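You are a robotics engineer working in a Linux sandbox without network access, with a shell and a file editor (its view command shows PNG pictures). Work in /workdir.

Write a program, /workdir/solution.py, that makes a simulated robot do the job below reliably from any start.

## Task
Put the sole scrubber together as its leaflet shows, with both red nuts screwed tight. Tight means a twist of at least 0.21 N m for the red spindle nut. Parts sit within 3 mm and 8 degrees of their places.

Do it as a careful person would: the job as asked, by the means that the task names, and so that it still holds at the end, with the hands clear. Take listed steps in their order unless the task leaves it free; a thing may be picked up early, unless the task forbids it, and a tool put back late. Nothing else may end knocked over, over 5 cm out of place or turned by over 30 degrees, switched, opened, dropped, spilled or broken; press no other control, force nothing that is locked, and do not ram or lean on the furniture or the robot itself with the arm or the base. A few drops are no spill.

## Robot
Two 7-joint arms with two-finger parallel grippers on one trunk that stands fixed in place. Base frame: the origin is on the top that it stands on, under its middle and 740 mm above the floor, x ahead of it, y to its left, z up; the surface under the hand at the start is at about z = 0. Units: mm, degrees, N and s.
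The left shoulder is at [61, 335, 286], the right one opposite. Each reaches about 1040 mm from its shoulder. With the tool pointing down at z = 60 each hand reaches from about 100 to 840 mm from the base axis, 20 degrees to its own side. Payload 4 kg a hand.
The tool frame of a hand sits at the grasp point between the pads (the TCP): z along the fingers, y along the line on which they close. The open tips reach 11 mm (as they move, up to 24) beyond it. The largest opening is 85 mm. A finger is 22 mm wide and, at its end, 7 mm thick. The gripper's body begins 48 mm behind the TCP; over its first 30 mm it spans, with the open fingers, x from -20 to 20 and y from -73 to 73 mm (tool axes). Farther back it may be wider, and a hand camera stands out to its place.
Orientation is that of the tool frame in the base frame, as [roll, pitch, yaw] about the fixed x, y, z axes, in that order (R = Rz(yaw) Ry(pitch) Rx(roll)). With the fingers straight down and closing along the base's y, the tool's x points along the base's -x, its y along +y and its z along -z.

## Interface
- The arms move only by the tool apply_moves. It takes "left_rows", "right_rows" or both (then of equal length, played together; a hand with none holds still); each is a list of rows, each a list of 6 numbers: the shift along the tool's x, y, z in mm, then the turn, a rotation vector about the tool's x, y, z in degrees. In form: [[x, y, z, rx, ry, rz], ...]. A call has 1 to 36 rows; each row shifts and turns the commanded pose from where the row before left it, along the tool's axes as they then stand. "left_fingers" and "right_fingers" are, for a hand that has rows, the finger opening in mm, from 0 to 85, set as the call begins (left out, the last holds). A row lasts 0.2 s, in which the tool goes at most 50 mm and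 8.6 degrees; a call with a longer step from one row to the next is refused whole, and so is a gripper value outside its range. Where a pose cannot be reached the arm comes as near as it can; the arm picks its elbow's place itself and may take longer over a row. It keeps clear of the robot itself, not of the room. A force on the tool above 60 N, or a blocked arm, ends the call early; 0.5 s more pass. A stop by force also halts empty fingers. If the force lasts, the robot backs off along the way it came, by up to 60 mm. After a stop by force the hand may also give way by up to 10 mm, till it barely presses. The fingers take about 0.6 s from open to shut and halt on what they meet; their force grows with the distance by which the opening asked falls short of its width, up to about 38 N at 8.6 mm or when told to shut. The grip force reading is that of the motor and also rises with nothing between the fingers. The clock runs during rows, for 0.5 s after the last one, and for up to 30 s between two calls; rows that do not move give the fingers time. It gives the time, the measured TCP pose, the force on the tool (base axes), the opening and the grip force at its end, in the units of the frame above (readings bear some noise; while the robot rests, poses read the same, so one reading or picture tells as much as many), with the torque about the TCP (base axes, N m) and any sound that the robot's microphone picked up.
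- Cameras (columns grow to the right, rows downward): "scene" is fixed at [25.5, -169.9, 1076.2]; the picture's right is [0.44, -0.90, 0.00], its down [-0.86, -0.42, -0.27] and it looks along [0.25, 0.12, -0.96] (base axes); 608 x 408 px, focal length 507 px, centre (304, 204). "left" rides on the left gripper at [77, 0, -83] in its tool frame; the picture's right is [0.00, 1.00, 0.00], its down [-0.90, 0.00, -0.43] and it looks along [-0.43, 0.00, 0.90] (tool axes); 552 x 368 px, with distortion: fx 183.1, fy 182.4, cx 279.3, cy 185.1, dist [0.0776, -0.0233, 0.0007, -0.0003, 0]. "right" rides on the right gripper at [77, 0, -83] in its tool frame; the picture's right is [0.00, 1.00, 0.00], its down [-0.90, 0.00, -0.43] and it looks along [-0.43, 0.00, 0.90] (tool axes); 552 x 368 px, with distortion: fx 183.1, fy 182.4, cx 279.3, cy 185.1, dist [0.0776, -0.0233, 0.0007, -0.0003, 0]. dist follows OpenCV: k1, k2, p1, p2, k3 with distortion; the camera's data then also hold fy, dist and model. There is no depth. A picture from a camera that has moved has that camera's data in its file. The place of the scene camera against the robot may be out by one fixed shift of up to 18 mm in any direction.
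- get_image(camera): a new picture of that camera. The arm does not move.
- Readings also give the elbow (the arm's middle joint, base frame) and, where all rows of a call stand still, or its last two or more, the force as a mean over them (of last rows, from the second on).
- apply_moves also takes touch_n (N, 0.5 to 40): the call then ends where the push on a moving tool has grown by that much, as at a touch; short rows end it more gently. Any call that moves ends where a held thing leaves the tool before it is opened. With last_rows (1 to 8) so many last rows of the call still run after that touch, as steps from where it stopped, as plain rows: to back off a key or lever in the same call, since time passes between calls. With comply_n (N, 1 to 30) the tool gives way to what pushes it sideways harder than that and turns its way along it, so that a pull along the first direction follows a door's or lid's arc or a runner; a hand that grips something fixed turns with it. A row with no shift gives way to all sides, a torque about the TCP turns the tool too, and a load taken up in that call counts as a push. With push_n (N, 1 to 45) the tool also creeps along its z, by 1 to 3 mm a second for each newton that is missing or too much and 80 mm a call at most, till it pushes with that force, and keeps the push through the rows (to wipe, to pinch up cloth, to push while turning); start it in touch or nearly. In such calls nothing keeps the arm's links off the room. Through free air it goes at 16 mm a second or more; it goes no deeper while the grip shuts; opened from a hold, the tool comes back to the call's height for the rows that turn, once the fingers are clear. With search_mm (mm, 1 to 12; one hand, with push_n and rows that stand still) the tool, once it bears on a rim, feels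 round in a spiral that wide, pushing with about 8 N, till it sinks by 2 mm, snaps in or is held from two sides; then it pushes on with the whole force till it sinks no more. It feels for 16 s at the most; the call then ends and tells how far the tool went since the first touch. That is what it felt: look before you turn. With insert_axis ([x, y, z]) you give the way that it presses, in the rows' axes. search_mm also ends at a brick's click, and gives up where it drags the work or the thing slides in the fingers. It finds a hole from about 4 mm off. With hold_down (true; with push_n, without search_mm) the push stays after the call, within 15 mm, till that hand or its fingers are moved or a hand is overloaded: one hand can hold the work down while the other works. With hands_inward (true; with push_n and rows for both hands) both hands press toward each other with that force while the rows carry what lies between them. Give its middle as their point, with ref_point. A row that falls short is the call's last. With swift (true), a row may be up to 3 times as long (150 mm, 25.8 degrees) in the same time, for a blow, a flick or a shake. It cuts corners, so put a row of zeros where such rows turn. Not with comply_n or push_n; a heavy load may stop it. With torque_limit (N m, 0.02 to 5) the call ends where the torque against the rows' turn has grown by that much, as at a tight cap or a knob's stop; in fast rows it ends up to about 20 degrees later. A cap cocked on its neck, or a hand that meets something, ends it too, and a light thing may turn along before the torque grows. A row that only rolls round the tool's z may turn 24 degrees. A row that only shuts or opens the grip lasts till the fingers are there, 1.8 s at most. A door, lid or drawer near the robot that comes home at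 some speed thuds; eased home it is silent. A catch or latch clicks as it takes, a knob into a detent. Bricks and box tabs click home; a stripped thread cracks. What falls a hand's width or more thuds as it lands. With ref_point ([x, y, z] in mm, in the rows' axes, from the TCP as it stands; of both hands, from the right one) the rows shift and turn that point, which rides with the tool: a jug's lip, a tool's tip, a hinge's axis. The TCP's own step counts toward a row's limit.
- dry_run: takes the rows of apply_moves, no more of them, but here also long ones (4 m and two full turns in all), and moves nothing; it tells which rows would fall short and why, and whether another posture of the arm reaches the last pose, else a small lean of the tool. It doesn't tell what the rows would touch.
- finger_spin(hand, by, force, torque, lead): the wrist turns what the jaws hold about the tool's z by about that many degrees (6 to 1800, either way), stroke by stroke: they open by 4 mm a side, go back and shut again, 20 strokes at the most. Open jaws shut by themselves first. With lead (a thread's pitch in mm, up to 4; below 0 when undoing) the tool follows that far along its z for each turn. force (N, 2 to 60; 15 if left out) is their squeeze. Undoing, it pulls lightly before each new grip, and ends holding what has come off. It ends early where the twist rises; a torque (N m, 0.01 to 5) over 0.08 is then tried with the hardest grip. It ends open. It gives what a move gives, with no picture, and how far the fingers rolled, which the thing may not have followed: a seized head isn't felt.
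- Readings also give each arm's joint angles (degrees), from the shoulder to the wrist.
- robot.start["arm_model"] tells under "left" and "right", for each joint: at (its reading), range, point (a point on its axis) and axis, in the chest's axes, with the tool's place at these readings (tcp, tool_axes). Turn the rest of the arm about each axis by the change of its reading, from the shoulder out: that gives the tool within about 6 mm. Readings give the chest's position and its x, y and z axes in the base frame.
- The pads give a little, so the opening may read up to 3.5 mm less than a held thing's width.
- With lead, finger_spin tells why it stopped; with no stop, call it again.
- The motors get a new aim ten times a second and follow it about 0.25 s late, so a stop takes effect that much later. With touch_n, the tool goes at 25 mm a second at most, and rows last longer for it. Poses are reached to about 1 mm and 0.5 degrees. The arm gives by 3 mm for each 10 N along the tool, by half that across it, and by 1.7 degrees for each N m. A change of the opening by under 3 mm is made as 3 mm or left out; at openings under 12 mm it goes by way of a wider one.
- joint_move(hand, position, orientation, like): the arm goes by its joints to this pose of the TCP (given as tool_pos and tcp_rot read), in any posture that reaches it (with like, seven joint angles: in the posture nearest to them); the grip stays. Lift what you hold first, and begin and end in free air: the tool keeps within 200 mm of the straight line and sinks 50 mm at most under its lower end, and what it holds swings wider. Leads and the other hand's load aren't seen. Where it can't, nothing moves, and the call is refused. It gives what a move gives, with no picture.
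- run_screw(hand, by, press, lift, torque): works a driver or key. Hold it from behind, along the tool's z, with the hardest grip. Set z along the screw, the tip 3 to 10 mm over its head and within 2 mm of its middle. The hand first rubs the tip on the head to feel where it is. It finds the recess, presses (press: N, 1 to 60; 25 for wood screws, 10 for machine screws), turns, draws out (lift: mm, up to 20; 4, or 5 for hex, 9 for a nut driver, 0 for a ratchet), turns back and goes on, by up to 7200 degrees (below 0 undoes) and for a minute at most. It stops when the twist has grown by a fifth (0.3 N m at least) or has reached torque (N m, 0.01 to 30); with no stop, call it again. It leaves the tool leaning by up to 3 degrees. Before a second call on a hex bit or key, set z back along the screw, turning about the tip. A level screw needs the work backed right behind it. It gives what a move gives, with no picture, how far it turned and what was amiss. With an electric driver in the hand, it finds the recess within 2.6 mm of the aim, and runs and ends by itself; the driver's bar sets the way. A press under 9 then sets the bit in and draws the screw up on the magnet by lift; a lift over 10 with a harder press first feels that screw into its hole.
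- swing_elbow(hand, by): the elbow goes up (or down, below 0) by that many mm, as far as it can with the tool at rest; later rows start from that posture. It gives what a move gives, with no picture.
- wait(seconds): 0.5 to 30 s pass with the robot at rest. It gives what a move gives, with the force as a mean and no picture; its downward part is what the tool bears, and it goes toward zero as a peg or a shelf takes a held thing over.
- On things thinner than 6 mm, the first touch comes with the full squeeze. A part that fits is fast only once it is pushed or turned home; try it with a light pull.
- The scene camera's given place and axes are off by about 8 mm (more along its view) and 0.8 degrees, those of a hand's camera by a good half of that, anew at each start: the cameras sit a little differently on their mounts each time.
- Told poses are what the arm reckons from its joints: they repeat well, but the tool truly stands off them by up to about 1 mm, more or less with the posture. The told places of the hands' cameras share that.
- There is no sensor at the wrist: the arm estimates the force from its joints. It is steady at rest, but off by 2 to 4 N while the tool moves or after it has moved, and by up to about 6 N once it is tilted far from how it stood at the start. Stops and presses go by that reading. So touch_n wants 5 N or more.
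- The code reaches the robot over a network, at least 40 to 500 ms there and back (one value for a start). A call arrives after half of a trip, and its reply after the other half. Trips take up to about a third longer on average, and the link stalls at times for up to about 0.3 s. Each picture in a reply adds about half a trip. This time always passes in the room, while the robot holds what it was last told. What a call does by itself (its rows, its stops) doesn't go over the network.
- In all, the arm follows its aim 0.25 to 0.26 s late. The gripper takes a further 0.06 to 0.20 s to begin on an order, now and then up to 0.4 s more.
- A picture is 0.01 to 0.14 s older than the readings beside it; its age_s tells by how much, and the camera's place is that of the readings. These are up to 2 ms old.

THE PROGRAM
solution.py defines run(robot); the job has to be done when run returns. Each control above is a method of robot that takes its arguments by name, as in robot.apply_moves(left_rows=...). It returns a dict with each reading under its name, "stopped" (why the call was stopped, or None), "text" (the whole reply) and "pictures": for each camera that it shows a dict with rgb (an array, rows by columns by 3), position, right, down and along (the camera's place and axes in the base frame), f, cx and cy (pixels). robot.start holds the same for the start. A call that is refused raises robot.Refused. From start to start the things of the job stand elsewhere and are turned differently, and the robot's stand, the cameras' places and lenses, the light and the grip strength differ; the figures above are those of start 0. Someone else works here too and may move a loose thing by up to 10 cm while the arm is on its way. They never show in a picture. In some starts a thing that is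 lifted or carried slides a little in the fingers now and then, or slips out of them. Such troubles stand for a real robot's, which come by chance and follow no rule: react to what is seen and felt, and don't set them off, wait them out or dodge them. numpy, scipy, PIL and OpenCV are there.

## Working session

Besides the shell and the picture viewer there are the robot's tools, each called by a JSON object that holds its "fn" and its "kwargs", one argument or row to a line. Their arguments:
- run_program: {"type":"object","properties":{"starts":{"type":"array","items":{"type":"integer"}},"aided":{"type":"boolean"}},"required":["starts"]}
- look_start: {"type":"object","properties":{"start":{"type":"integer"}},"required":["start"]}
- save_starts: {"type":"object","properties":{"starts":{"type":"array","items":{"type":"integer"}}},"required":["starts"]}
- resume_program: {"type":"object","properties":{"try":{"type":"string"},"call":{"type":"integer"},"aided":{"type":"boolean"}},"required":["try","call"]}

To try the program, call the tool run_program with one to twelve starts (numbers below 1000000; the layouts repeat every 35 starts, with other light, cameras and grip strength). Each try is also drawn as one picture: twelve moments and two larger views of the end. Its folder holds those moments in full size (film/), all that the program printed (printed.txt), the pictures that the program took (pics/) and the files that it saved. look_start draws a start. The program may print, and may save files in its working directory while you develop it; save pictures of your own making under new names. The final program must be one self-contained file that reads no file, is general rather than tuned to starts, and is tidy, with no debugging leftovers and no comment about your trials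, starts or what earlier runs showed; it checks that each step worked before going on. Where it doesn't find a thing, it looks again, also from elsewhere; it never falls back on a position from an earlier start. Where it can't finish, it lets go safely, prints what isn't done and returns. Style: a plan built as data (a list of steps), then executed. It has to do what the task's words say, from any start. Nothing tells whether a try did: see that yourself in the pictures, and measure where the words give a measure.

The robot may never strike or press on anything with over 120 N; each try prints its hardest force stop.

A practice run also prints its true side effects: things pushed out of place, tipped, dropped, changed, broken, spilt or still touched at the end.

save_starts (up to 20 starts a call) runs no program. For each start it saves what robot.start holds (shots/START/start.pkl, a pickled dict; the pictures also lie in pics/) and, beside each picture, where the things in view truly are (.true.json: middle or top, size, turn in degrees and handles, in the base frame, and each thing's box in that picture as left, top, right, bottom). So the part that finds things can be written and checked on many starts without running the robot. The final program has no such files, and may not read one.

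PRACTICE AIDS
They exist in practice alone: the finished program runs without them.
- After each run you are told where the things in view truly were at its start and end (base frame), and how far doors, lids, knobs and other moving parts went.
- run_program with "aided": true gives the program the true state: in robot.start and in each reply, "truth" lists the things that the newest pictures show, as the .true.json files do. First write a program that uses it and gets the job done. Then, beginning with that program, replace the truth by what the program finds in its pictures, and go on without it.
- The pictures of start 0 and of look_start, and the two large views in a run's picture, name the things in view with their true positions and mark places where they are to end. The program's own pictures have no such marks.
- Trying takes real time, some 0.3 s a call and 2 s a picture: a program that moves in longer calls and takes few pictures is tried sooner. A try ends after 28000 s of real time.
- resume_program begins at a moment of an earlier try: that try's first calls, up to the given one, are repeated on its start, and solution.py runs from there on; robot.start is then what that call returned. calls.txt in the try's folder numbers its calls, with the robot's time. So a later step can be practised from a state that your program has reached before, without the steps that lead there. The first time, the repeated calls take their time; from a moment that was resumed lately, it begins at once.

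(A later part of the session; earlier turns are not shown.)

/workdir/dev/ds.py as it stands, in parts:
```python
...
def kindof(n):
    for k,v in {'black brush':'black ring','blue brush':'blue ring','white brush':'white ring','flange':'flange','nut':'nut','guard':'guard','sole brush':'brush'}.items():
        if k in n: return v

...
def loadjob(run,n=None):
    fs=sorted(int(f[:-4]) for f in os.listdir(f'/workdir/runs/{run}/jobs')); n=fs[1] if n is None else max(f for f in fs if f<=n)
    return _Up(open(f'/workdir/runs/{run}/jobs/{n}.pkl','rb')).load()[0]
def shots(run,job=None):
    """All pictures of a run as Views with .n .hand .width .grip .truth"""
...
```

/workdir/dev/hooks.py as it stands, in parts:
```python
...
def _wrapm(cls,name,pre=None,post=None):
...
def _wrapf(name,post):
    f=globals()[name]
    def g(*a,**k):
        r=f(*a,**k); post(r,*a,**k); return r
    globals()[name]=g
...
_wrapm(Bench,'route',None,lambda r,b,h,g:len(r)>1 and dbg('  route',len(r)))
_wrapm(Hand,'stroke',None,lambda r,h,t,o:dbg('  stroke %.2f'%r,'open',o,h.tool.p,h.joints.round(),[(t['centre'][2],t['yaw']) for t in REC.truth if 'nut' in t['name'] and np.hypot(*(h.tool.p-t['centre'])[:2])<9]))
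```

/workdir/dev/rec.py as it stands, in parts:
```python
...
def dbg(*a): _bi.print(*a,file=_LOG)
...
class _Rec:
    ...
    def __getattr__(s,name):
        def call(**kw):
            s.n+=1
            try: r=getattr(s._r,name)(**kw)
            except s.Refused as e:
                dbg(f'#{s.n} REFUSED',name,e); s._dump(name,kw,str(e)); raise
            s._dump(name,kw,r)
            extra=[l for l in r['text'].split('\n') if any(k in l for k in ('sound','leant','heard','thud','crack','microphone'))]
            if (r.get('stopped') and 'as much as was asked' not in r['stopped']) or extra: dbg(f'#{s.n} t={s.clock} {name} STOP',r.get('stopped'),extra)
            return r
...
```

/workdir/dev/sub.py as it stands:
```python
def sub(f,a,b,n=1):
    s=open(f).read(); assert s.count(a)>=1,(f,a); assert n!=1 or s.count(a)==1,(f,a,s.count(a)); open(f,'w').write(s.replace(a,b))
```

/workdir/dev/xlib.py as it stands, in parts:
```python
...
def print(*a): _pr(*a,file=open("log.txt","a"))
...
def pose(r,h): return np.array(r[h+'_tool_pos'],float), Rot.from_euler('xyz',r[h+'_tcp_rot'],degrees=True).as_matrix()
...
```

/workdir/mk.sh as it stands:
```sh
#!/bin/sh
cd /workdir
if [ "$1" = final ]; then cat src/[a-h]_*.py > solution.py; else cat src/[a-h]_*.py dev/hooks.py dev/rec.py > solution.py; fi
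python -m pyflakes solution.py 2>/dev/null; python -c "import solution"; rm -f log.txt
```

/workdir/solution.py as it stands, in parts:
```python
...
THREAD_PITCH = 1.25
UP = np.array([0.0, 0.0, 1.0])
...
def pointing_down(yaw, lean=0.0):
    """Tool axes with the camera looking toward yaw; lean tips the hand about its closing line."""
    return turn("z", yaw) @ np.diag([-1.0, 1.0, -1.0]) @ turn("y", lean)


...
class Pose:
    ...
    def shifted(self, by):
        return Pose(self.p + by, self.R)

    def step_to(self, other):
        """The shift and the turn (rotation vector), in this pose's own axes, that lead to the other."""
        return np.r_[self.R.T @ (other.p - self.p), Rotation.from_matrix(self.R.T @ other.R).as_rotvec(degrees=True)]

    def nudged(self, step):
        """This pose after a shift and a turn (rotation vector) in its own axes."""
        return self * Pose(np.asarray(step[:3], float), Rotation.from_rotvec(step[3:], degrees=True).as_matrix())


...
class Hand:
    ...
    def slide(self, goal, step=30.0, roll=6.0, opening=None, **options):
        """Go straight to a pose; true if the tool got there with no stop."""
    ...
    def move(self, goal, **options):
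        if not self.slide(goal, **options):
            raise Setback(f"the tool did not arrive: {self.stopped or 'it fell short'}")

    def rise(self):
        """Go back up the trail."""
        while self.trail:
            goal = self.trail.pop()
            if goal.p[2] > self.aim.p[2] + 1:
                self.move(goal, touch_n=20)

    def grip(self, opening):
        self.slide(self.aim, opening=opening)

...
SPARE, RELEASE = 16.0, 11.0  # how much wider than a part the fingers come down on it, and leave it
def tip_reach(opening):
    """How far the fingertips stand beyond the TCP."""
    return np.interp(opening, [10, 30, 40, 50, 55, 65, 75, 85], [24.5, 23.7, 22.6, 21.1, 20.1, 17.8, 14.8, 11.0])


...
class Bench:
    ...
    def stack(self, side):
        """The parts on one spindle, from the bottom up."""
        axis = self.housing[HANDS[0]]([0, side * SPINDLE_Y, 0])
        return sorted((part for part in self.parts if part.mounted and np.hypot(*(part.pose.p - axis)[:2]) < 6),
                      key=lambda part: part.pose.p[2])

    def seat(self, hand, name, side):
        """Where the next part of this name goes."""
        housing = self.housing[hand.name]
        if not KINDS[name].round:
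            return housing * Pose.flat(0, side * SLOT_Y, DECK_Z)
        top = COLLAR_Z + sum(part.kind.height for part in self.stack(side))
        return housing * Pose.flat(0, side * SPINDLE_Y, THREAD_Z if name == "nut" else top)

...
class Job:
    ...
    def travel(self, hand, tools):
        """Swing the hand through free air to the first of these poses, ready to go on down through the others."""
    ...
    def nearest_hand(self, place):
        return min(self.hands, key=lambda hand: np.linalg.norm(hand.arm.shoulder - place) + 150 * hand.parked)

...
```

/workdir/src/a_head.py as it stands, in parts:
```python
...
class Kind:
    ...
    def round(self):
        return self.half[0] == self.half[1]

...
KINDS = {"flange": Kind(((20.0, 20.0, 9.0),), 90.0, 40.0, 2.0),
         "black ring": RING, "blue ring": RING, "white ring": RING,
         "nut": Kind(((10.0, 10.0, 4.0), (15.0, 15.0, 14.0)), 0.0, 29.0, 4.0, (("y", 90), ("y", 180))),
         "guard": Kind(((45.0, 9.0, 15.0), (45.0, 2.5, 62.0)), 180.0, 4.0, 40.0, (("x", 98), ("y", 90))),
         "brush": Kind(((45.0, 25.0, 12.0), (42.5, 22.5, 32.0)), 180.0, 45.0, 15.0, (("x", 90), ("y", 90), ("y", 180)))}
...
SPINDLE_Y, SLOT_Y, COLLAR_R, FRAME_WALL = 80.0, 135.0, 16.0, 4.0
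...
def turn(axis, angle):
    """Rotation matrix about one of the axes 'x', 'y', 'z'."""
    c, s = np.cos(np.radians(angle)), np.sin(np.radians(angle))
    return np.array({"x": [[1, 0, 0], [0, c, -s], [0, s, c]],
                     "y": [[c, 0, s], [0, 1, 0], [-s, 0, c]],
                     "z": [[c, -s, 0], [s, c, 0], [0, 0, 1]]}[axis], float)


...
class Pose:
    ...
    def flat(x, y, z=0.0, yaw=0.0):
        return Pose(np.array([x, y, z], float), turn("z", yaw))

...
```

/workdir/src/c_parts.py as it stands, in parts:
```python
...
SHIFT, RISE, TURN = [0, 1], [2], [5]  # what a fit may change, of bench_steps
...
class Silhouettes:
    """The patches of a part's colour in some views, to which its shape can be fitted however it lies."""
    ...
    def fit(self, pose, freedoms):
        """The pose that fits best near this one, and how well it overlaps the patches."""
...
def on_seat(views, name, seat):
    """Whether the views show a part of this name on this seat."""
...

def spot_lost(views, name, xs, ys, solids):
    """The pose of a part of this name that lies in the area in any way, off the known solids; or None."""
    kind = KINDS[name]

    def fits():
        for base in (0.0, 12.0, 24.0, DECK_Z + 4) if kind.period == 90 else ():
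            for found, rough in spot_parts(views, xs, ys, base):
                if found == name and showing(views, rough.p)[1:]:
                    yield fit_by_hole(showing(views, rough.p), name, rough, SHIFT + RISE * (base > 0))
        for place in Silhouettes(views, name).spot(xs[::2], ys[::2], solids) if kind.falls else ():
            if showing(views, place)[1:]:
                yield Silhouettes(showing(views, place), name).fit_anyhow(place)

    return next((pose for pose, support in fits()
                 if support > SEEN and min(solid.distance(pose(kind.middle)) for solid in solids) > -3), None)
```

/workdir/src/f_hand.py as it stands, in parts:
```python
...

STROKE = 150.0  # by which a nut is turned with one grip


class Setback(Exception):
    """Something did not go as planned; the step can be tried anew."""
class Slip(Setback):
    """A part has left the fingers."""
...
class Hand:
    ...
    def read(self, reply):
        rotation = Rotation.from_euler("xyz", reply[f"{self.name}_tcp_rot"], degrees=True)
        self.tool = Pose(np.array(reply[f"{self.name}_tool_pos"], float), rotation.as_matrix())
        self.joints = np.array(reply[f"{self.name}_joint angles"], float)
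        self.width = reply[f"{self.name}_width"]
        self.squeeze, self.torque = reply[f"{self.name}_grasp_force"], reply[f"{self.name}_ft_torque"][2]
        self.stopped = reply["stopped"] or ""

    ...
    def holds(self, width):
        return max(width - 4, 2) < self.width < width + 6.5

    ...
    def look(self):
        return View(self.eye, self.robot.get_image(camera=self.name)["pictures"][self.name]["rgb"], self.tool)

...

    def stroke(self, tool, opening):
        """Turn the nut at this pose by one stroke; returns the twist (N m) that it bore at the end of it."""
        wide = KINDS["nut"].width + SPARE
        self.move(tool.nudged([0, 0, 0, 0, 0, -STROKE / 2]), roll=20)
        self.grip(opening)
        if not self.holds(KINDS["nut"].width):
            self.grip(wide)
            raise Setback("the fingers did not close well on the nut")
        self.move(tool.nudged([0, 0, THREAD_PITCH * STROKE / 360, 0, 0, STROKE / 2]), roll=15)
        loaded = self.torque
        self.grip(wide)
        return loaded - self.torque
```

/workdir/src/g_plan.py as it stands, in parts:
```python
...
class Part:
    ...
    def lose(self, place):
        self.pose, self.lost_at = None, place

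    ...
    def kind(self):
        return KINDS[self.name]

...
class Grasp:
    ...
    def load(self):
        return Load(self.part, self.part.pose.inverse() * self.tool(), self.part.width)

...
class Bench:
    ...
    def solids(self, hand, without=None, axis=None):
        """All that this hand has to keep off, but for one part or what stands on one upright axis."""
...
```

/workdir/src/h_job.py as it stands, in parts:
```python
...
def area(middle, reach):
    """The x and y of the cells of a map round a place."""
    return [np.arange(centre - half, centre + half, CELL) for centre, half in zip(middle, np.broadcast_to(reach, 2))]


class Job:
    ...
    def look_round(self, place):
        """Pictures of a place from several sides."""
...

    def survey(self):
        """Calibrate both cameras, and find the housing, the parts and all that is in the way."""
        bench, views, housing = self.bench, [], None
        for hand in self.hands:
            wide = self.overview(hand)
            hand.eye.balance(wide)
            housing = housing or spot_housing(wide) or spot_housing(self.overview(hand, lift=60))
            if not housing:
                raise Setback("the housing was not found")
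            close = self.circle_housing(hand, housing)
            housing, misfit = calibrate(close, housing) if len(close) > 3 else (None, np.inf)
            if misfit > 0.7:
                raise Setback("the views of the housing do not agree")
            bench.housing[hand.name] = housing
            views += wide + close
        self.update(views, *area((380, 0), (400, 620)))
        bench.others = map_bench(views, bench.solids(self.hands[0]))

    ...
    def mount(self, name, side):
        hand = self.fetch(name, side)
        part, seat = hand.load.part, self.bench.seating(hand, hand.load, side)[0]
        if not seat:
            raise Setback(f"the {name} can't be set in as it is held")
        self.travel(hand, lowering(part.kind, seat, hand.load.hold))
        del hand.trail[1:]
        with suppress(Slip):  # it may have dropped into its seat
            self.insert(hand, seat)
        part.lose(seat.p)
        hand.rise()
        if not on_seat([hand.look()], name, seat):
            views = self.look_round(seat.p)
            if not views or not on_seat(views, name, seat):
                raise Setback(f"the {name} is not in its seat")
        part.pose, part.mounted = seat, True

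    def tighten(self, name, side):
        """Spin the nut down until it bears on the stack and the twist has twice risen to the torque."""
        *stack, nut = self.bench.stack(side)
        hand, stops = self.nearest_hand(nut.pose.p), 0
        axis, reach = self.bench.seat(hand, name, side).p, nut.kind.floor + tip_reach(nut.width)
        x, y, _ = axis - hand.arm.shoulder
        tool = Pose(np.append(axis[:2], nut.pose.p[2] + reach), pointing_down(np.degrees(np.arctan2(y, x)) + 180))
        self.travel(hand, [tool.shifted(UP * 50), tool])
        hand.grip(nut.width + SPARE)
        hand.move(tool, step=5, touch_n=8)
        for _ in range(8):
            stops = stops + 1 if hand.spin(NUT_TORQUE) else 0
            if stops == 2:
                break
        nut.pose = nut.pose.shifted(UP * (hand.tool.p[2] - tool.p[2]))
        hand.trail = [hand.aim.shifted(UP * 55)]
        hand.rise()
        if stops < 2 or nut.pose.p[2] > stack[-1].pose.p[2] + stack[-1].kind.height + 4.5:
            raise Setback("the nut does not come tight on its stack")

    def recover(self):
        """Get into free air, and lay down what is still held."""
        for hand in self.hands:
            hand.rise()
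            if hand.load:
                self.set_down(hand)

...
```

```bash
cd /workdir; cat > dev/tq.py <<'E'
import sys,pickle,numpy as np
np.set_printoptions(precision=2,suppress=True,linewidth=220)
d=sys.argv[1]; a=int(sys.argv[2]); b=int(sys.argv[3]); h=sys.argv[4]
f=open(f'/workdir/runs/{d}/rec.pkl','rb'); n=0; line=''
while True:
    try: name,kw,r=pickle.load(f)
    except EOFError: break
    if a<=n<=b and isinstance(r,dict) and h+'_force' in r:
        rows=kw.get(h+'_rows') or []
        y=[t['yaw'] for t in r.get('truth',[]) if 'nut' in t['name'] and t['centre'][2]>100 and abs(t['centre'][1]-r[h+'_tool_pos'][1])<20]
        if r[h+'_width']>35 and len(rows)>1: print(line); line=''
        if r[h+'_width']<35 or len(rows)==1:
            line+=f"#{n} z{r[h+'_tool_pos'][2]} w{r[h+'_width']} g{r[h+'_grasp_force']} Fz{r[h+'_force'][2]} T{r[h+'_ft_torque'][2]} y{y and int(y[0])} | "
    n+=1
print(line)
E
python dev/tq.py 025_start48 98 190 left; python - <<'E'
import pickle
f=open('/workdir/runs/025_start48/rec.pkl','rb')
for n in range(126): name,kw,r=pickle.load(f)
print(r['text'][:1500])
E
```

```text
#98 z159.1 w45.2 g0.0 Fz-1.2 T0.11 y134 | 
#100 z158.9 w28.9 g4.9 Fz-0.6 T0.32 y134 | #101 z158.8 w29.6 g19.0 Fz2.0 T0.21 y53 | #102 z158.8 w44.9 g0.1 Fz0.1 T0.04 y53 | 
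#104 z157.8 w29.6 g19.6 Fz-0.3 T0.09 y53 | #105 z158.1 w29.6 g18.6 Fz3.3 T0.34 y50 | #106 z156.6 w44.9 g0.0 Fz0.0 T0.18 y50 | 
#108 z157.4 w29.6 g19.8 Fz0.0 T0.27 y50 | #109 z156.7 w29.2 g19.6 Fz2.1 T0.66 y48 | #110 z155.8 w45.6 g0.1 Fz0.2 T0.42 y47 | 
#112 z156.0 w29.2 g5.5 Fz0.6 T0.04 y47 | #113 z155.7 w29.2 g18.3 Fz-0.4 T0.35 y47 | #114 z154.5 w45.6 g0.1 Fz0.6 T0.15 y47 | 
#116 z154.8 w29.2 g4.7 Fz1.1 T0.14 y47 | #117 z153.3 w29.2 g18.0 Fz0.2 T0.38 y46 | #118 z153.2 w45.6 g0.1 Fz-0.6 T0.11 y46 | 
#120 z153.5 w29.2 g5.3 Fz-0.7 T0.22 y46 | #121 z153.0 w29.2 g18.5 Fz-0.2 T0.37 y46 | #122 z153.0 w45.2 g0.1 Fz0.1 T0.09 y46 | 
#124 z152.9 w29.2 g4.6 Fz-0.5 T0.26 y46 | #125 z152.3 w29.6 g19.3 Fz1.4 T0.03 y-24 | #126 z151.3 w44.9 g0.0 Fz-0.5 T0.03 y-24 | 
#128 z156.8 w29.6 g20.3 Fz0.4 T-0.02 y-24 | #129 z157.2 w29.6 g20.2 Fz1.6 T0.29 y-24 | #130 z157.3 w44.9 g0.0 Fz-0.5 T0.21 y-24 | 
#132 z156.6 w29.6 g19.3 Fz0.7 T0.08 y-24 | #133 z156.2 w29.6 g20.3 Fz1.2 T0.26 y-24 | #134 z156.2 w44.9 g0.0 Fz0.0 T0.13 y-24 | 
#136 z155.5 w29.6 g19.8 Fz-0.7 T0.24 y-24 | #137 z155.3 w29.6 g20.0 Fz0.7 T0.22 y-24 | #138 z154.1 w44.9 g0.2 Fz-0.3 T0.15 y-24 | 
#140 z154.4 w29.6 g19.6 Fz1.2 T0.13 y-24 | #141 z152.8 w29.6 g19.8 Fz-0.2 T0.0 y-24 | #142 z153.2 w44.9 g0.1 Fz-0.2 T0.0 y-24 | 
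#144 z153.6 w29.6 g19.8 Fz-0.1 T-0.09 y-24 | #145 z152.8 w29.6 g20.0 Fz0.1 T0.06 y-24 | #146 z153.2 w44.9 g0.1 Fz0.1 T0.11 y-24 | 
#148 z153.6 w29.6 g19.3 Fz-0.4 T0.08 y-24 | #149 z152.8 w29.6 g19.8 Fz0.0 T0.12 y-24 | #150 z153.1 w44.9 g0.0 Fz-0.7 T0.15 y-24 | 
#152 z153.5 w29.6 g19.9 Fz-0.5 T0.01 y-24 | #153 z152.7 w29.6 g19.4 Fz1.3 T0.17 y-24 | #154 z152.8 w44.9 g0.1 Fz1.3 T0.17 y-24 | 
#156 z153.6 w29.6 g19.7 Fz0.3 T0.14 y-24 | #157 z152.7 w29.6 g20.6 Fz-0.9 T0.08 y-24 | #158 z152.8 w44.9 g0.1 Fz0.1 T0.02 y-24 | 
#160 z153.3 w29.6 g20.5 Fz-0.6 T0.2 y-24 | #161 z152.9 w29.6 g20.5 Fz-0.2 T0.29 y-24 | #162 z152.9 w44.9 g0.1 Fz0.0 T0.25 y-24 | 
#164 z153.0 w29.6 g19.9 Fz1.1 T0.14 y-24 | #165 z152.8 w29.6 g19.9 Fz1.0 T0.25 y-24 | #166 z152.4 w44.9 g0.1 Fz0.0 T0.19 y-24 | 
#168 z152.8 w29.6 g20.4 Fz1.2 T0.12 y-24 | #169 z152.8 w29.6 g20.1 Fz0.6 T0.22 y-24 | #170 z151.5 w44.9 g0.0 Fz-0.2 T0.15 y-24 | 
#172 z152.7 w29.6 g20.4 Fz0.1 T0.23 y-24 | #173 z152.5 w29.6 g20.5 Fz1.9 T0.1 y-24 | #174 z151.3 w44.9 g0.1 Fz-0.1 T0.16 y-24 | 
#176 z152.8 w29.6 g21.2 Fz-0.1 T0.21 y-24 | #177 z152.3 w29.6 g20.3 Fz0.8 T0.51 y-37 | #178 z151.8 w44.9 g0.1 Fz0.5 T0.19 y-37 | 
#180 z152.4 w29.6 g21.0 Fz0.0 T0.22 y-37 | #181 z152.3 w28.9 g20.8 Fz0.4 T0.37 y-75 | #182 z151.1 w45.2 g0.0 Fz-0.8 T0.02 y-75 | 
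#184 z151.9 w28.9 g20.9 Fz0.9 T0.22 y-75 | #185 z151.8 w29.6 g20.7 Fz0.5 T0.31 y-85 | #186 z150.6 w44.9 g0.1 Fz-0.4 T0.21 y-85 | 
#188 z152.0 w29.6 g21.0 Fz0.4 T0.1 y-85 | #189 z151.7 w29.6 g20.6 Fz1.2 T0.4 y-85 | #190 z150.8 w44.9 g0.0 Fz0.5 T0.09 y-85 | 
clock: 1457.5
left_tool_pos: [427.6, -50.7, 152.3]
left_tcp_rot: [-179.9, -0.1, -121.2]
left_force: [-0.8, -0.1, 1.4]
left_ft_torque: [0.1, 0.25, 0.03]
left_width: 29.6
left_grasp_force: 19.3
left_joint angles: [17.0, 50.4, -56.9, 81.2, 42.9, 71.2, 43.3]
left_elbow: [369.0, 244.0, 558.1]
right_tool_pos: [448.4, -330.0, 1026.1]
right_tcp_rot: [79.8, 0.1, 89.9]
right_force: [3.6, 1.7, -3.2]
right_ft_torque: [0.05, -0.32, -0.39]
right_width: 84.8
right_grasp_force: 0.0
right_joint angles: [1.9, -10.3, 1.1, 40.5, 1.1, 49.6, 89.8]
right_elbow: [-15.2, -338.0, 700.0]
left joints allow a turn about the tool's z of: [150.0, -290.0]
chest position: [-0.1, -0.0, 285.7]
chest axes: [[1.0, 0.0, 0.0], [0.0, 1.0, 0.0], [0.0, 0.0, 1.0]]
```

```bash
cd /workdir; cat > dev/x_nut.py <<'E'
def _ny(h): return [t['yaw'] for t in REC.truth if 'nut' in t['name'] and np.hypot(*(h.tool.p-t['centre'])[:2])<9]
def _stroke(h,tool,by,roll,limit):
    h.aim=h.tool
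    h.move(tool.nudged([0,0,0,0,0,-by/2]),roll=20)
    h.grip(0); t0=h.torque; a=h.tool; y0=_ny(h)
    h.slide(tool.nudged([0,0,THREAD_PITCH*by/360,0,0,by/2]),roll=roll,torque_limit=limit)
    st=h.stopped; t1=h.torque; went=a.step_to(h.tool)[5]; z=h.tool.p[2]
    h.grip(45)
    dbg(f'by {by} lim {limit} went {went:.0f} nut {(y0[0]-_ny(h)[0])%360:.0f} T {t0} {t1} {h.torque} z {z} {h.tool.p[2]} q3 {h.joints[2]}',st[:60])
    return bool(st),went
def _tighten(self,name,side):
    *stack, nut = self.bench.stack(side)
    hand = self.nearest_hand(nut.pose.p)
    axis = self.bench.seat(hand, name, side).p
    x, y, _ = axis - hand.arm.shoulder
    tool = Pose(np.append(axis[:2], 131+tip_reach(29)), pointing_down(np.degrees(np.arctan2(y, x)) + 180))
    self.travel(hand, [tool.shifted(UP * 50), tool])
    hand.grip(nut.width + SPARE)
    hand.move(tool, step=5, touch_n=8)
    total=0
    for k in range(12): total+=_stroke(hand,tool,30,3,0.28)[1]
    while total<2200: total+=_stroke(hand,tool,150,15,0.28)[1]
    for k in range(12): _stroke(hand,tool,30,3,0.28)
    hand.trail = [hand.aim.shifted(UP * 55)]
    hand.rise()
Job.tighten=_tighten
E
cat src/[a-h]_*.py dev/hooks.py dev/rec.py dev/x_nut.py > solution.py; python -c "import solution"; rm -f log.txt
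```

```text
(no output)
```

{"fn": "resume_program", "kwargs": {
  "try": "021_start48",
  "call": 498,
  "aided": true
}}

```text
start 48: the program ran to its end; ended at 1439 s after 157 calls; force stops 0; side effects: none; picture: runs/026_start48/film.png
truly, at the start (base frame, mm): black brush ring middle [350.0, 289.0, 9.0], turned 81.0 degrees; blue brush ring middle [565.0, 309.0, 9.0], turned 158.0 degrees; white brush ring middle [400.0, 395.0, 9.0], turned 102.0 degrees; flange middle [293.0, 363.0, 5.0], turned -27.0 degrees; flange middle [273.0, 266.0, 5.0], turned 90.0 degrees; splash guard middle [449.0, 259.0, 31.0], turned 6.0 degrees; black brush ring middle [452.0, -183.0, 9.0], turned -108.0 degrees; blue brush ring middle [461.0, -336.0, 9.0], turned 68.0 degrees; white brush ring middle [278.0, -236.0, 9.0], turned -40.0 degrees; flange middle [372.0, -205.0, 5.0], turned -166.0 degrees; flange middle [218.0, -123.0, 5.0], turned 168.0 degrees; splash guard middle [235.0, -6.0, 31.0], turned 116.0 degrees; flat sole brush middle [258.0, 145.0, 16.0], turned 68.0 degrees; red spindle nut middle [159.0, 331.0, 7.0], turned 143.0 degrees; red spindle nut middle [195.0, -217.0, 7.0], turned -123.0 degrees; scrubber leaflet middle [626.0, -15.0, 133.0], turned -90.0 degrees
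truly, at the end (base frame, mm): black brush ring middle [428.0, 110.0, 74.0], turned 89.0 degrees; blue brush ring middle [428.0, 110.0, 92.0], turned -180.0 degrees; white brush ring middle [428.0, 110.0, 110.0], turned 179.0 degrees; flange middle [428.0, 110.0, 124.0], turned -90.0 degrees; flange middle [428.0, -50.0, 123.0], turned 89.0 degrees; splash guard middle [428.0, -105.0, 81.0], turned 90.0 degrees; black brush ring middle [428.0, -50.0, 74.0], turned -90.0 degrees; blue brush ring middle [428.0, -50.0, 92.0], turned 90.0 degrees; white brush ring middle [428.0, -51.0, 110.0], turned 0.0 degrees; splash guard middle [428.0, 165.0, 81.0], turned 90.0 degrees; flat sole brush middle [428.0, 30.0, 66.0], turned 90.0 degrees; red spindle nut middle [159.0, 331.0, 7.0], turned 143.0 degrees; red spindle nut middle [428.0, -50.0, 135.0], turned 49.0 degrees; scrubber leaflet middle [626.0, -15.0, 133.0], turned -90.0 degrees
```

```bash
cd /workdir; grep -v STOP runs/026_start48/log.txt; grep STOP runs/026_start48/log.txt | head -3
```

```text
resumed at step 15
by 30 lim 0.28 went 30 nut 30 T 0.12 0.24 0.23 z 155.5 155.5 q3 3.4 
by 30 lim 0.28 went 30 nut 30 T 0.11 0.1 0.09 z 154.6 154.5 q3 18.7 
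by 30 lim 0.28 went 30 nut 30 T 0.07 0.12 0.09 z 155.2 155.2 q3 34.2 
by 30 lim 0.28 went 30 nut 30 T 0.24 0.19 0.18 z 154.5 154.4 q3 51.0 
by 30 lim 0.28 went 30 nut 30 T 0.01 0.14 0.13 z 154.8 154.8 q3 51.7 
by 30 lim 0.28 went 30 nut 30 T 0.08 -0.04 -0.06 z 155.0 155.0 q3 67.4 
by 30 lim 0.28 went 30 nut 30 T 0.14 0.21 0.09 z 154.9 154.9 q3 71.6 
by 30 lim 0.28 went 30 nut 30 T 0.21 0.12 0.12 z 154.1 154.1 q3 72.9 
by 30 lim 0.28 went 30 nut 30 T 0.13 0.08 0.04 z 154.6 154.6 q3 75.5 
by 30 lim 0.28 went 30 nut 30 T 0.17 0.26 0.23 z 154.9 154.9 q3 76.7 
by 30 lim 0.28 went 30 nut 30 T -0.05 0.22 0.2 z 154.6 154.6 q3 78.5 
by 30 lim 0.28 went 30 nut 30 T 0.18 0.16 0.13 z 154.9 154.8 q3 80.9 
by 150 lim 0.28 went 150 nut 150 T 0.25 0.28 0.26 z 154.4 154.4 q3 -13.4 
by 150 lim 0.28 went 150 nut 150 T 0.23 0.11 0.22 z 154.0 152.7 q3 -46.3 
by 150 lim 0.28 went 150 nut 150 T 0.06 0.12 0.13 z 155.3 155.2 q3 -46.1 
by 150 lim 0.28 went 33 nut 33 T 0.03 0.3 0.32 z 153.6 153.5 q3 43.8 stopped in row 3 (left hand): the torque grew by the amount 
by 150 lim 0.28 went 150 nut 149 T 0.14 0.32 0.26 z 154.5 154.5 q3 -43.9 
by 150 lim 0.28 went 150 nut 149 T 0.03 0.17 0.08 z 153.4 152.5 q3 -44.0 
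by 150 lim 0.28 went 150 nut 150 T 0.19 0.2 0.08 z 154.7 153.6 q3 -43.9 
by 150 lim 0.28 went 150 nut 150 T 0.21 0.17 0.12 z 154.7 153.7 q3 -44.3 
by 150 lim 0.28 went 150 nut 150 T 0.18 0.16 0.06 z 154.2 154.2 q3 -44.4 
by 150 lim 0.28 went 150 nut 150 T 0.13 0.27 0.09 z 153.7 153.8 q3 -44.8 
by 150 lim 0.28 went 150 nut 149 T 0.2 0.08 0.21 z 153.4 153.6 q3 -44.6 
by 150 lim 0.28 went 150 nut 150 T 0.2 0.18 0.07 z 154.0 153.6 q3 -44.6 
by 150 lim 0.28 went 127 nut 127 T 0.11 -0.09 0.06 z 153.6 153.6 q3 -27.7 stopped in row 9 (left hand): the torque grew by the amount 
by 150 lim 0.28 went 53 nut 14 T 0.13 0.05 0.1 z 154.4 154.3 q3 31.3 stopped in row 5 (left hand): the torque grew by the amount 
by 30 lim 0.28 went 30 nut 1 T 0.27 0.18 -0.05 z 154.7 154.6 q3 20.8 
by 30 lim 0.28 went 1 nut 0 T 0.03 0.11 0.16 z 154.9 154.9 q3 43.9 stopped in row 2 (left hand): the torque grew by the amount 
by 30 lim 0.28 went 24 nut 1 T 0.22 0.04 0.15 z 154.6 154.5 q3 38.2 stopped in row 10 (left hand): the torque grew by the amount
by 30 lim 0.28 went 29 nut 1 T 0.38 0.51 0.23 z 154.5 154.6 q3 35.8 
by 30 lim 0.28 went 2 nut 0 T 0.05 0.05 0.08 z 154.5 154.5 q3 44.8 stopped in row 3 (left hand): the torque grew by the amount 
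by 30 lim 0.28 went 2 nut 0 T 0.21 0.21 0.33 z 154.4 154.4 q3 44.7 stopped in row 2 (left hand): the torque grew by the amount 
by 30 lim 0.28 went 1 nut 0 T 0.22 0.05 0.15 z 154.5 153.4 q3 44.5 stopped in row 2 (left hand): the torque grew by the amount 
by 30 lim 0.28 went 3 nut 0 T 0.13 0.25 0.29 z 154.4 154.3 q3 43.5 stopped in row 3 (left hand): the torque grew by the amount 
by 30 lim 0.28 went 5 nut 0 T 0.19 0.16 0.24 z 154.4 154.3 q3 42.7 stopped in row 3 (left hand): the torque grew by the amount 
by 30 lim 0.28 went 2 nut 0 T 0.31 0.07 0.17 z 154.7 154.7 q3 43.0 stopped in row 2 (left hand): the torque grew by the amount 
by 30 lim 0.28 went 4 nut 0 T 0.17 0.16 0.19 z 154.4 154.4 q3 41.9 stopped in row 3 (left hand): the torque grew by the amount 
by 30 lim 0.28 went 28 nut 1 T 0.22 0.1 0.07 z 154.4 154.4 q3 35.7 stopped in row 10 (left hand): the torque grew by the amount
#67 t=1289.0 apply_moves STOP stopped in row 3 (left hand): the torque grew by the amount asked; the commanded pose is now the measured one []
#103 t=1364.8 apply_moves STOP stopped in row 9 (left hand): the torque grew by the amount asked; the commanded pose is now the measured one []
#107 t=1371.7 apply_moves STOP stopped in row 5 (left hand): the torque grew by the amount asked; the commanded pose is now the measured one []
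```

```bash
cd /workdir; cat > /tmp/ed.py <<'E'
exec(open('dev/sub.py').read())
import re
s=open('src/f_hand.py').read()
a=s.index('    def stroke(self')
s=s[:a]+'''    def stroke(self, start, angle):
        """Take hold of the nut at this pose, turn it on and let go; true if its twist stopped the turn."""
        width, self.aim = KINDS["nut"].width, self.tool
        self.move(start, roll=20)
        self.grip(0)
        held = self.holds(width)
        if held:
            self.slide(start.nudged([0, 0, THREAD_PITCH * angle / 360, 0, 0, angle]), roll=angle / 10, torque_limit=TWIST)
        borne = "torque grew" in self.stopped
        self.grip(width + SPARE)
        if not held:
            raise Slip("the fingers did not close well on the nut")
        return borne


'''
s=s.replace('''STROKE = 150.0  # by which a nut is turned with one grip
''','''STROKE, PROOF = 150.0, 30.0  # turns with one grip: to run a nut down, and to try slowly whether it is tight
TWIST = 0.3  # N m that a tight nut has to bear; the 0.21 asked for, and a margin for the arm's estimate
''')
s=s.replace('''        self.squeeze, self.torque = reply[f"{self.name}_grasp_force"], reply[f"{self.name}_ft_torque"][2]
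''','')
open('src/f_hand.py','w').write(s)
s=open('src/h_job.py').read()
a=s.index('    def tighten(self'); b=s.index('    def recover(self')
s=s[:a]+'''    def tighten(self, name, side):
        """Run the nut down stroke by stroke, until it lies on the stack and bears the twist again and again."""
        if self.bench.stack(side)[-1].name != name:
            self.mount(name, side)
        *_, below, nut = self.bench.stack(side)
        hand, top = self.nearest_hand(nut.pose.p), below.pose.p[2] + below.kind.height
        home = self.bench.housing[hand.name] * Pose.flat(0, side * SPINDLE_Y, top)
        x, y, _ = home.p - hand.arm.shoulder
        tool = Pose(home([0, 0, 3 + tip_reach(nut.width)]), pointing_down(np.degrees(np.arctan2(y, x)) + 180))
        start = tool.nudged([0, 0, 0, 0, 0, -STROKE / 2])
        self.travel(hand, [tool.shifted(UP * 55), tool])
        hand.grip(nut.width + SPARE)
        hand.move(tool, step=5, touch_n=8)
        try:
            tight = any(hand.stroke(start, STROKE) and sum(hand.stroke(start, PROOF) for _ in range(4)) >= 3
                        for _ in range(24))
        except Slip:
            nut.lose(home.p)
            raise
        hand.rise()
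        if not tight or not self.verify(hand, home.p, lambda views: lies_flush(views, name, home)):
            raise Setback("the nut does not come tight on its stack")
        nut.pose = home

'''+s[b:]
s=s.replace('''        if not on_seat([hand.look()], name, seat):
            views = self.look_round(seat.p)
            if not views or not on_seat(views, name, seat):
                raise Setback(f"the {name} is not in its seat")
''','''        if not self.verify(hand, seat.p, lambda views: on_seat(views, name, seat)):
            raise Setback(f"the {name} is not in its seat")
''')
s=s.replace('''    def survey(self):''','''    def verify(self, hand, place, test):
        """Whether the hand's view of a place passes a test, or else the views from all round it."""
        if test([hand.look()]):
            return True
        views = self.look_round(place)
        return bool(views) and test(views)

    def survey(self):''')
open('src/h_job.py','w').write(s)
sub('src/c_parts.py','''def spot_lost(''','''def lies_flush(views, name, seat):
    """Whether the views show a part of this name all the way down on this seat."""
    pose, overlap = Silhouettes(views, name).fit(seat, RISE)
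    return overlap > 0.5 and pose.p[2] < seat.p[2] + 4


def spot_lost(''')
sub('src/g_plan.py','''        self.pose, self.lost_at = None, place''','''        self.pose, self.mounted, self.lost_at = None, False, place''')
s=open('dev/hooks.py').read()
a=s.index("_wrapm(Hand,'stroke'")
s=s[:a]+'''def _ny(h): return [(t['centre'][2],t['yaw']) for t in REC.truth if 'nut' in t['name'] and np.hypot(*(h.tool.p-t['centre'])[:2])<9]
_wrapm(Hand,'stroke',None,lambda r,h,t,a:dbg('  stroke',a,r,'z',h.tool.p[2],'q3',h.joints[2],_ny(h)))
_wrapf('lies_flush',lambda r,v,n,s:dbg('  flush' if r else '!! NOT FLUSH',len(v),'%.1f %.2f'%(lambda f:(f[0].p[2],f[1]))(Silhouettes(v,n).fit(s,RISE))))
_wrapf('on_seat',lambda r,v,n,s:n=='nut' and dbg('  set on','%.1f %.2f'%(lambda f:(f[0].p[2],f[1]))(Silhouettes(v,n).fit(s.shifted(UP*-7),RISE))))
'''
open('dev/hooks.py','w').write(s)
sub('dev/rec.py',"'as much as was asked' not in r['stopped']","'as much as was asked' not in r['stopped'] and 'torque grew' not in r['stopped']")
E
python /tmp/ed.py; ./mk.sh; cat dev/ds.py dev/t_s3.py
```

```text
import pickle,glob,time,sys,os
for f in sorted(glob.glob('/workdir/src/[a-h]_*.py')): exec(compile(open(f).read(),f,'exec'))
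np.set_printoptions(precision=2,suppress=True,linewidth=200)
def dbg(*a): print(*a)
def toolpose(r,h): return Pose(np.array(r[h+'_tool_pos'],float),Rotation.from_euler('xyz',r[h+'_tcp_rot'],degrees=True).as_matrix())
def records(d):
    f=open(d+'/rec.pkl','rb')
    while True:
        try: n,kw,r=pickle.load(f)
        except EOFError: return
        if isinstance(r,dict):
            for P in r['pictures'].values(): P['rgb']=cv2.imdecode(P['rgb'],1)
        yield n,kw,r
def load(s,cal=True):
    d=sorted(glob.glob(f'/workdir/runs/01[23]_start{s}'))[-1]; views=[]; T={}
    for n,kw,r in records(d):
        if n=='start': st=r; eyes={h:Eye(r['pictures'][h],toolpose(r,h)) for h in HANDS}
        if not isinstance(r,dict): continue
        if 'left_tool_pos' in r: last=r
        if n=='get_image':
            h=kw['camera']; v=View(eyes[h],r['pictures'][h]['rgb'],toolpose(last,h)); v.hand=h; v.tag='sur' if sum(x.hand==h for x in views)<8 else 'cal'; views.append(v)
        for t in r.get('truth',[]): T[(t['name'],tuple(t['centre']))]=t
    for h in eyes: eyes[h].balance([v for v in views if v.hand==h and v.tag=='sur'])
    H=None
    if cal:
        fn=f'/workdir/dev/cal{s}.pkl'
        if not os.path.exists(fn):
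            H0=spot_housing(views[:8]); out={}
            for h in HANDS:
                H,e=calibrate([v for v in views if v.hand==h and v.tag=='cal'],H0); out[h]=(H.p,H.R,eyes[h].mount.p,eyes[h].mount.R)
            pickle.dump(out,open(fn,'wb'))
        out=pickle.load(open(fn,'rb'))
        for h in HANDS: eyes[h].mount=Pose(*out[h][2:]); H=Pose(*out[h][:2])
    return st,eyes,views,list(T.values()),H

def kindof(n):
    for k,v in {'black brush':'black ring','blue brush':'blue ring','white brush':'white ring','flange':'flange','nut':'nut','guard':'guard','sole brush':'brush'}.items():
        if k in n: return v

def truepose(t):
    k=kindof(t['name']); return Pose.flat(*t['centre'][:2],t['foot_top_z'][0],t['yaw']+(0 if KINDS[k].round else 90))

class _Up(pickle.Unpickler):
    def persistent_load(s,i): return None if i=='REC' else globals()[i[4:]]
def loadjob(run,n=None):
    fs=sorted(int(f[:-4]) for f in os.listdir(f'/workdir/runs/{run}/jobs')); n=fs[1] if n is None else max(f for f in fs if f<=n)
    return _Up(open(f'/workdir/runs/{run}/jobs/{n}.pkl','rb')).load()[0]
def shots(run,job=None):
    """All pictures of a run as Views with .n .hand .width .grip .truth"""
    job=job or loadjob(run); eyes={h.name:h.eye for h in job.hands}; out=[]
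    for i,(n,kw,r) in enumerate(records('/workdir/runs/'+run)):
        if not isinstance(r,dict): continue
        if 'left_tool_pos' in r: last=r
        if n=='get_image':
            h=kw['camera']; v=View(eyes[h],r['pictures'][h]['rgb'],toolpose(last,h)); v.n=i; v.hand=h; v.width=last[h+'_width']; v.grip=last[h+'_grasp_force']
            v.truth=[t for t in r.get('truth',[]) if kindof(t['name'])]; out.append(v)
    return job,out
def loadviews(fn):
    out=[]
    for e,d in pickle.load(open(fn,'rb')):
        eye=Eye.__new__(Eye); eye.__dict__=e; eye.mount=Pose(**e['mount']) if isinstance(e['mount'],dict) else e['mount']
        v=View(eye,d['rgb'],Pose(**d['tool'])); v.__dict__.update({k:x for k,x in d.items() if k not in('tool',)}); out.append(v)
    return out
exec(open('dev/ds.py').read())
V=loadviews('dev/gb.pkl'); rng=np.random.default_rng(0); R={}
for v in V:
    if v.n<60 or v.grip>10: continue
    for t in v.truth:
        k=kindof(t['name'])
        if k not in('guard','brush') or np.hypot(*(v.tool.p-t['centre'])[:2])>60 or t['foot_top_z'][0]>1: continue
        T=truepose(t); T.p[2]=0
        if (T.inverse()(v.camera.p))[0]<0: T=T*Pose.flat(0,0,0,180)
        h=v.tool.p[2]-(64 if k=='guard' else 37); tag='close' if h<80 else 'gate'
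        P,ov=measure([v],k,T.nudged([rng.uniform(-12,12),rng.uniform(-3,3),0,0,0,rng.uniform(-5,5)]))
        R.setdefault((k,tag),[]).append([*T.step_to(P)[[0,1,5]],ov])
        if abs(T.step_to(P)[0])>1.4 or ov<0.8: print(v.run,v.n,k,tag,np.array(R[k,tag][-1]))
for k in sorted(R): a=np.array(R[k]); print(k,len(a),'  med',np.median(a,0),'  sd ',a.std(0))
```

```bash
cd /workdir; cat > /tmp/ed.py <<'E'
exec(open('dev/sub.py').read())
sub('src/h_job.py','''        try:
            tight = any(hand.stroke(start, STROKE) and sum(hand.stroke(start, PROOF) for _ in range(4)) >= 3
                        for _ in range(24))
        except Slip:
            nut.lose(home.p)
            raise
        hand.rise()
        if not tight or not self.verify(hand, home.p, lambda views: lies_flush(views, name, home)):
            raise Setback("the nut does not come tight on its stack")
        nut.pose = home
''','''        tight = False
        with suppress(Slip):
            tight = any(hand.stroke(start, STROKE) and sum(hand.stroke(start, PROOF) for _ in range(4)) >= 3
                        for _ in range(24))
        hand.rise()
        if not tight or not self.verify(hand, home.p, lambda views: lies_flush(views, name, home)):
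            if not self.verify(hand, home.p, lambda views: on_seat(views, name, nut.pose)):
                nut.lose(home.p)
            raise Setback("the nut does not come tight on its stack")
        nut.pose = home
''')
E
python /tmp/ed.py; ./mk.sh; cat > dev/t_lost.py <<'E'
exec(open('dev/ds.py').read())
import re
for run in sys.argv[1:]:
    L=open(f'runs/{run}/log.txt').read().split('\n'); ev=[]
    for i,l in enumerate(L):
        m=re.match(r'#(\d+) search (.*?) (\[.*|None)',l)
        if m: name=m[2]; n0=int(m[1])
        m=re.match(r'#(\d+) look_round \[(.*)\]',l)
        if m:
            nxt=next((int(x[1]) for x in (re.match(r'#(\d+) +(look_round|found)',k) for k in L[i+1:i+8]) if x),None)
            if nxt and 'name' in dir(): ev.append((name,n0,int(m[1]),nxt,np.array(m[2].split(),float)))
    if not ev: continue
    _,V=shots(run)
    for name,n0,a,b,place in ev:
        job=loadjob(run,n0); views=[v for v in V if a<v.n<=b]
        if not views: continue
        T={tuple(t['centre']):t for v in views for t in v.truth if kindof(t['name'])==name}
        bench=job.bench
        for p in bench.parts:
            if p.pose and p.name==name and not p.mounted and min([np.linalg.norm(np.array(c)-p.pose(p.kind.middle)) for c in T]+[99])>8 and np.linalg.norm((p.pose.p-place)[:2])<200: p.pose=None
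        t0=time.time(); P=spot_lost(views,name,*area(place,240),bench.solids(job.hands[0]))
        t=P and T and min(T.values(),key=lambda t:np.linalg.norm(t['centre']-P.p))
        print(run,name,a,len(views),'%.0fs'%(time.time()-t0),P and (P(KINDS[name].middle).round(1),'up',P.R[2],'yaw %.0f'%P.yaw,'foot %.1f'%P(KINDS[name].hull)[:,2].min()),'| truth',t and (t['centre'],t['yaw'],t['tilt']),flush=True)
E
(python dev/t_lost.py 021_start5 021_start6 021_start39 021_start3 021_start12 021_start15 > /tmp/a.txt 2>&1 &  python dev/t_lost.py 021_start48 021_start9 021_start8 021_start16 021_start49 021_start0 > /tmp/b.txt 2>&1; wait); cat /tmp/a.txt /tmp/b.txt
```

```text
021_start5 brush 116 4 2s (array([265.6, -95.3,  16. ]), 'up', array([0., 0., 1.]), 'yaw -4', 'foot 0.0') | truth ([266.0, -96.0, 16.0], -94.0, 0)
021_start5 brush 126 4 2s (array([266. , -97.4,  16. ]), 'up', array([-0., -0.,  1.]), 'yaw -4', 'foot -0.0') | truth ([266.0, -96.0, 16.0], -94.0, 0)
021_start5 brush 156 4 2s (array([265.7, -80.8,  16. ]), 'up', array([-0., -0.,  1.]), 'yaw -1', 'foot -0.0') | truth ([266.0, -80.0, 16.0], -91.0, 0)
021_start5 brush 165 4 2s (array([266. , -80.3,  16. ]), 'up', array([-0., -0.,  1.]), 'yaw 179', 'foot 0.0') | truth ([266.0, -80.0, 16.0], -91.0, 0)
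021_start5 brush 187 4 2s (array([266.5, -69.3,  16. ]), 'up', array([-0., -0.,  1.]), 'yaw 175', 'foot -0.0') | truth ([266.0, -68.0, 16.0], -95.0, 0)
021_start5 brush 197 4 2s (array([266. , -68.3,  16. ]), 'up', array([-0., -0.,  1.]), 'yaw 175', 'foot -0.0') | truth ([266.0, -68.0, 16.0], -95.0, 0)
021_start5 brush 220 4 2s (array([265.9, -55.4,  16. ]), 'up', array([0., 0., 1.]), 'yaw 178', 'foot 0.0') | truth ([266.0, -55.0, 16.0], -91.0, 0)
021_start5 brush 229 4 2s (array([266.2, -55.3,  16. ]), 'up', array([0., 0., 1.]), 'yaw 178', 'foot 0.0') | truth ([266.0, -55.0, 16.0], -91.0, 0)
021_start6 flange 73 4 1s (array([ 236.1, -123.8,    4.5]), 'up', array([0., 0., 1.]), 'yaw -7', 'foot 0.0') | truth ([236.0, -124.0, 5.0], 83.0, 0)
021_start6 flange 82 4 1s (array([ 236.1, -124.1,    4.5]), 'up', array([0., 0., 1.]), 'yaw -7', 'foot 0.0') | truth ([236.0, -124.0, 5.0], 83.0, 0)
021_start39 flange 284 4 1s (array([ 363.2, -376.8,    4.5]), 'up', array([0., 0., 1.]), 'yaw -19', 'foot 0.0') | truth ([364.0, -377.0, 5.0], -18.0, 0)
021_start39 flange 297 4 1s (array([ 363.5, -377. ,    4.5]), 'up', array([0., 0., 1.]), 'yaw -18', 'foot 0.0') | truth ([364.0, -377.0, 5.0], -18.0, 0)
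021_start39 flange 339 4 1s (array([ 351.9, -360.4,    4.5]), 'up', array([0., 0., 1.]), 'yaw 25', 'foot 0.0') | truth ([352.0, -360.0, 5.0], -65.0, 0)
021_start39 flange 350 4 1s (array([ 351.7, -360.3,    4.5]), 'up', array([0., 0., 1.]), 'yaw 24', 'foot 0.0') | truth ([352.0, -360.0, 5.0], -65.0, 0)
021_start3 black ring 135 4 1s (array([157.3, 182.2,   9. ]), 'up', array([0., 0., 1.]), 'yaw 5', 'foot 0.0') | truth ([158.0, 183.0, 9.0], -175.0, 0)
021_start12 black ring 130 4 1s (array([273.4, 175.6,   9. ]), 'up', array([0., 0., 1.]), 'yaw -21', 'foot 0.0') | truth ([273.0, 175.0, 9.0], -111.0, 0)
021_start15 blue ring 191 4 1s (array([ 206.9, -416.5,    9. ]), 'up', array([0., 0., 1.]), 'yaw 43', 'foot 0.0') | truth ([207.0, -417.0, 9.0], 43.0, 0)
021_start48 guard 295 4 2s (array([287.1, -99.2,   6.8]), 'up', array([ 0.  ,  0.99, -0.14]), 'yaw -36', 'foot -0.0') | truth ([287.0, -99.0, 7.0], -127.0, 99)
021_start48 guard 306 4 2s (array([287. , -99.3,   6.8]), 'up', array([ 0.  ,  0.99, -0.14]), 'yaw -37', 'foot 0.0') | truth ([287.0, -99.0, 7.0], -127.0, 99)
021_start48 nut 423 4 2s (array([ 195.6, -222.7,    7. ]), 'up', array([0., 0., 1.]), 'yaw 134', 'foot 0.0') | truth ([196.0, -222.0, 7.0], -124.0, 0)
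021_start48 nut 440 4 2s (array([ 195.5, -222.5,    7. ]), 'up', array([0., 0., 1.]), 'yaw -46', 'foot 0.0') | truth ([196.0, -222.0, 7.0], -124.0, 0)
021_start9 nut 435 4 5s (array([326.3, 228.2,   7. ]), 'up', array([-0., -0., -1.]), 'yaw -44', 'foot 0.0') | truth ([326.0, 228.0, 7.0], -39.0, 180)
021_start9 nut 447 4 4s (array([326.3, 227.9,   7. ]), 'up', array([-0.,  0., -1.]), 'yaw -175', 'foot 0.0') | truth ([326.0, 228.0, 7.0], -39.0, 180)
021_start8 guard 360 4 2s (array([ 362.2, -439.8,    6.8]), 'up', array([ 0.  ,  0.99, -0.14]), 'yaw -97', 'foot -0.0') | truth ([364.0, -440.0, 7.0], 173.0, 99)
021_start8 guard 369 4 2s (array([ 364.2, -440.2,    6.8]), 'up', array([-0.  ,  0.99, -0.14]), 'yaw 83', 'foot 0.0') | truth ([364.0, -440.0, 7.0], 173.0, 99)
021_start8 guard 391 4 2s (array([ 367. , -441.1,    6.8]), 'up', array([-0.  ,  0.99, -0.14]), 'yaw 82', 'foot 0.0') | truth ([367.0, -440.0, 7.0], 172.0, 99)
021_start8 guard 400 4 2s (array([ 365.5, -440.8,    6.8]), 'up', array([ 0.  ,  0.99, -0.14]), 'yaw -98', 'foot 0.0') | truth ([367.0, -440.0, 7.0], 172.0, 99)
021_start16 blue ring 171 4 1s (array([255.4, 159.8,   9. ]), 'up', array([0., 0., 1.]), 'yaw 24', 'foot 0.0') | truth ([256.0, 159.0, 9.0], -67.0, 0)
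021_start49 blue ring 210 4 1s (array([512.8, 258.3,   9. ]), 'up', array([0., 0., 1.]), 'yaw 29', 'foot 0.0') | truth ([513.0, 259.0, 9.0], -61.0, 0)
```

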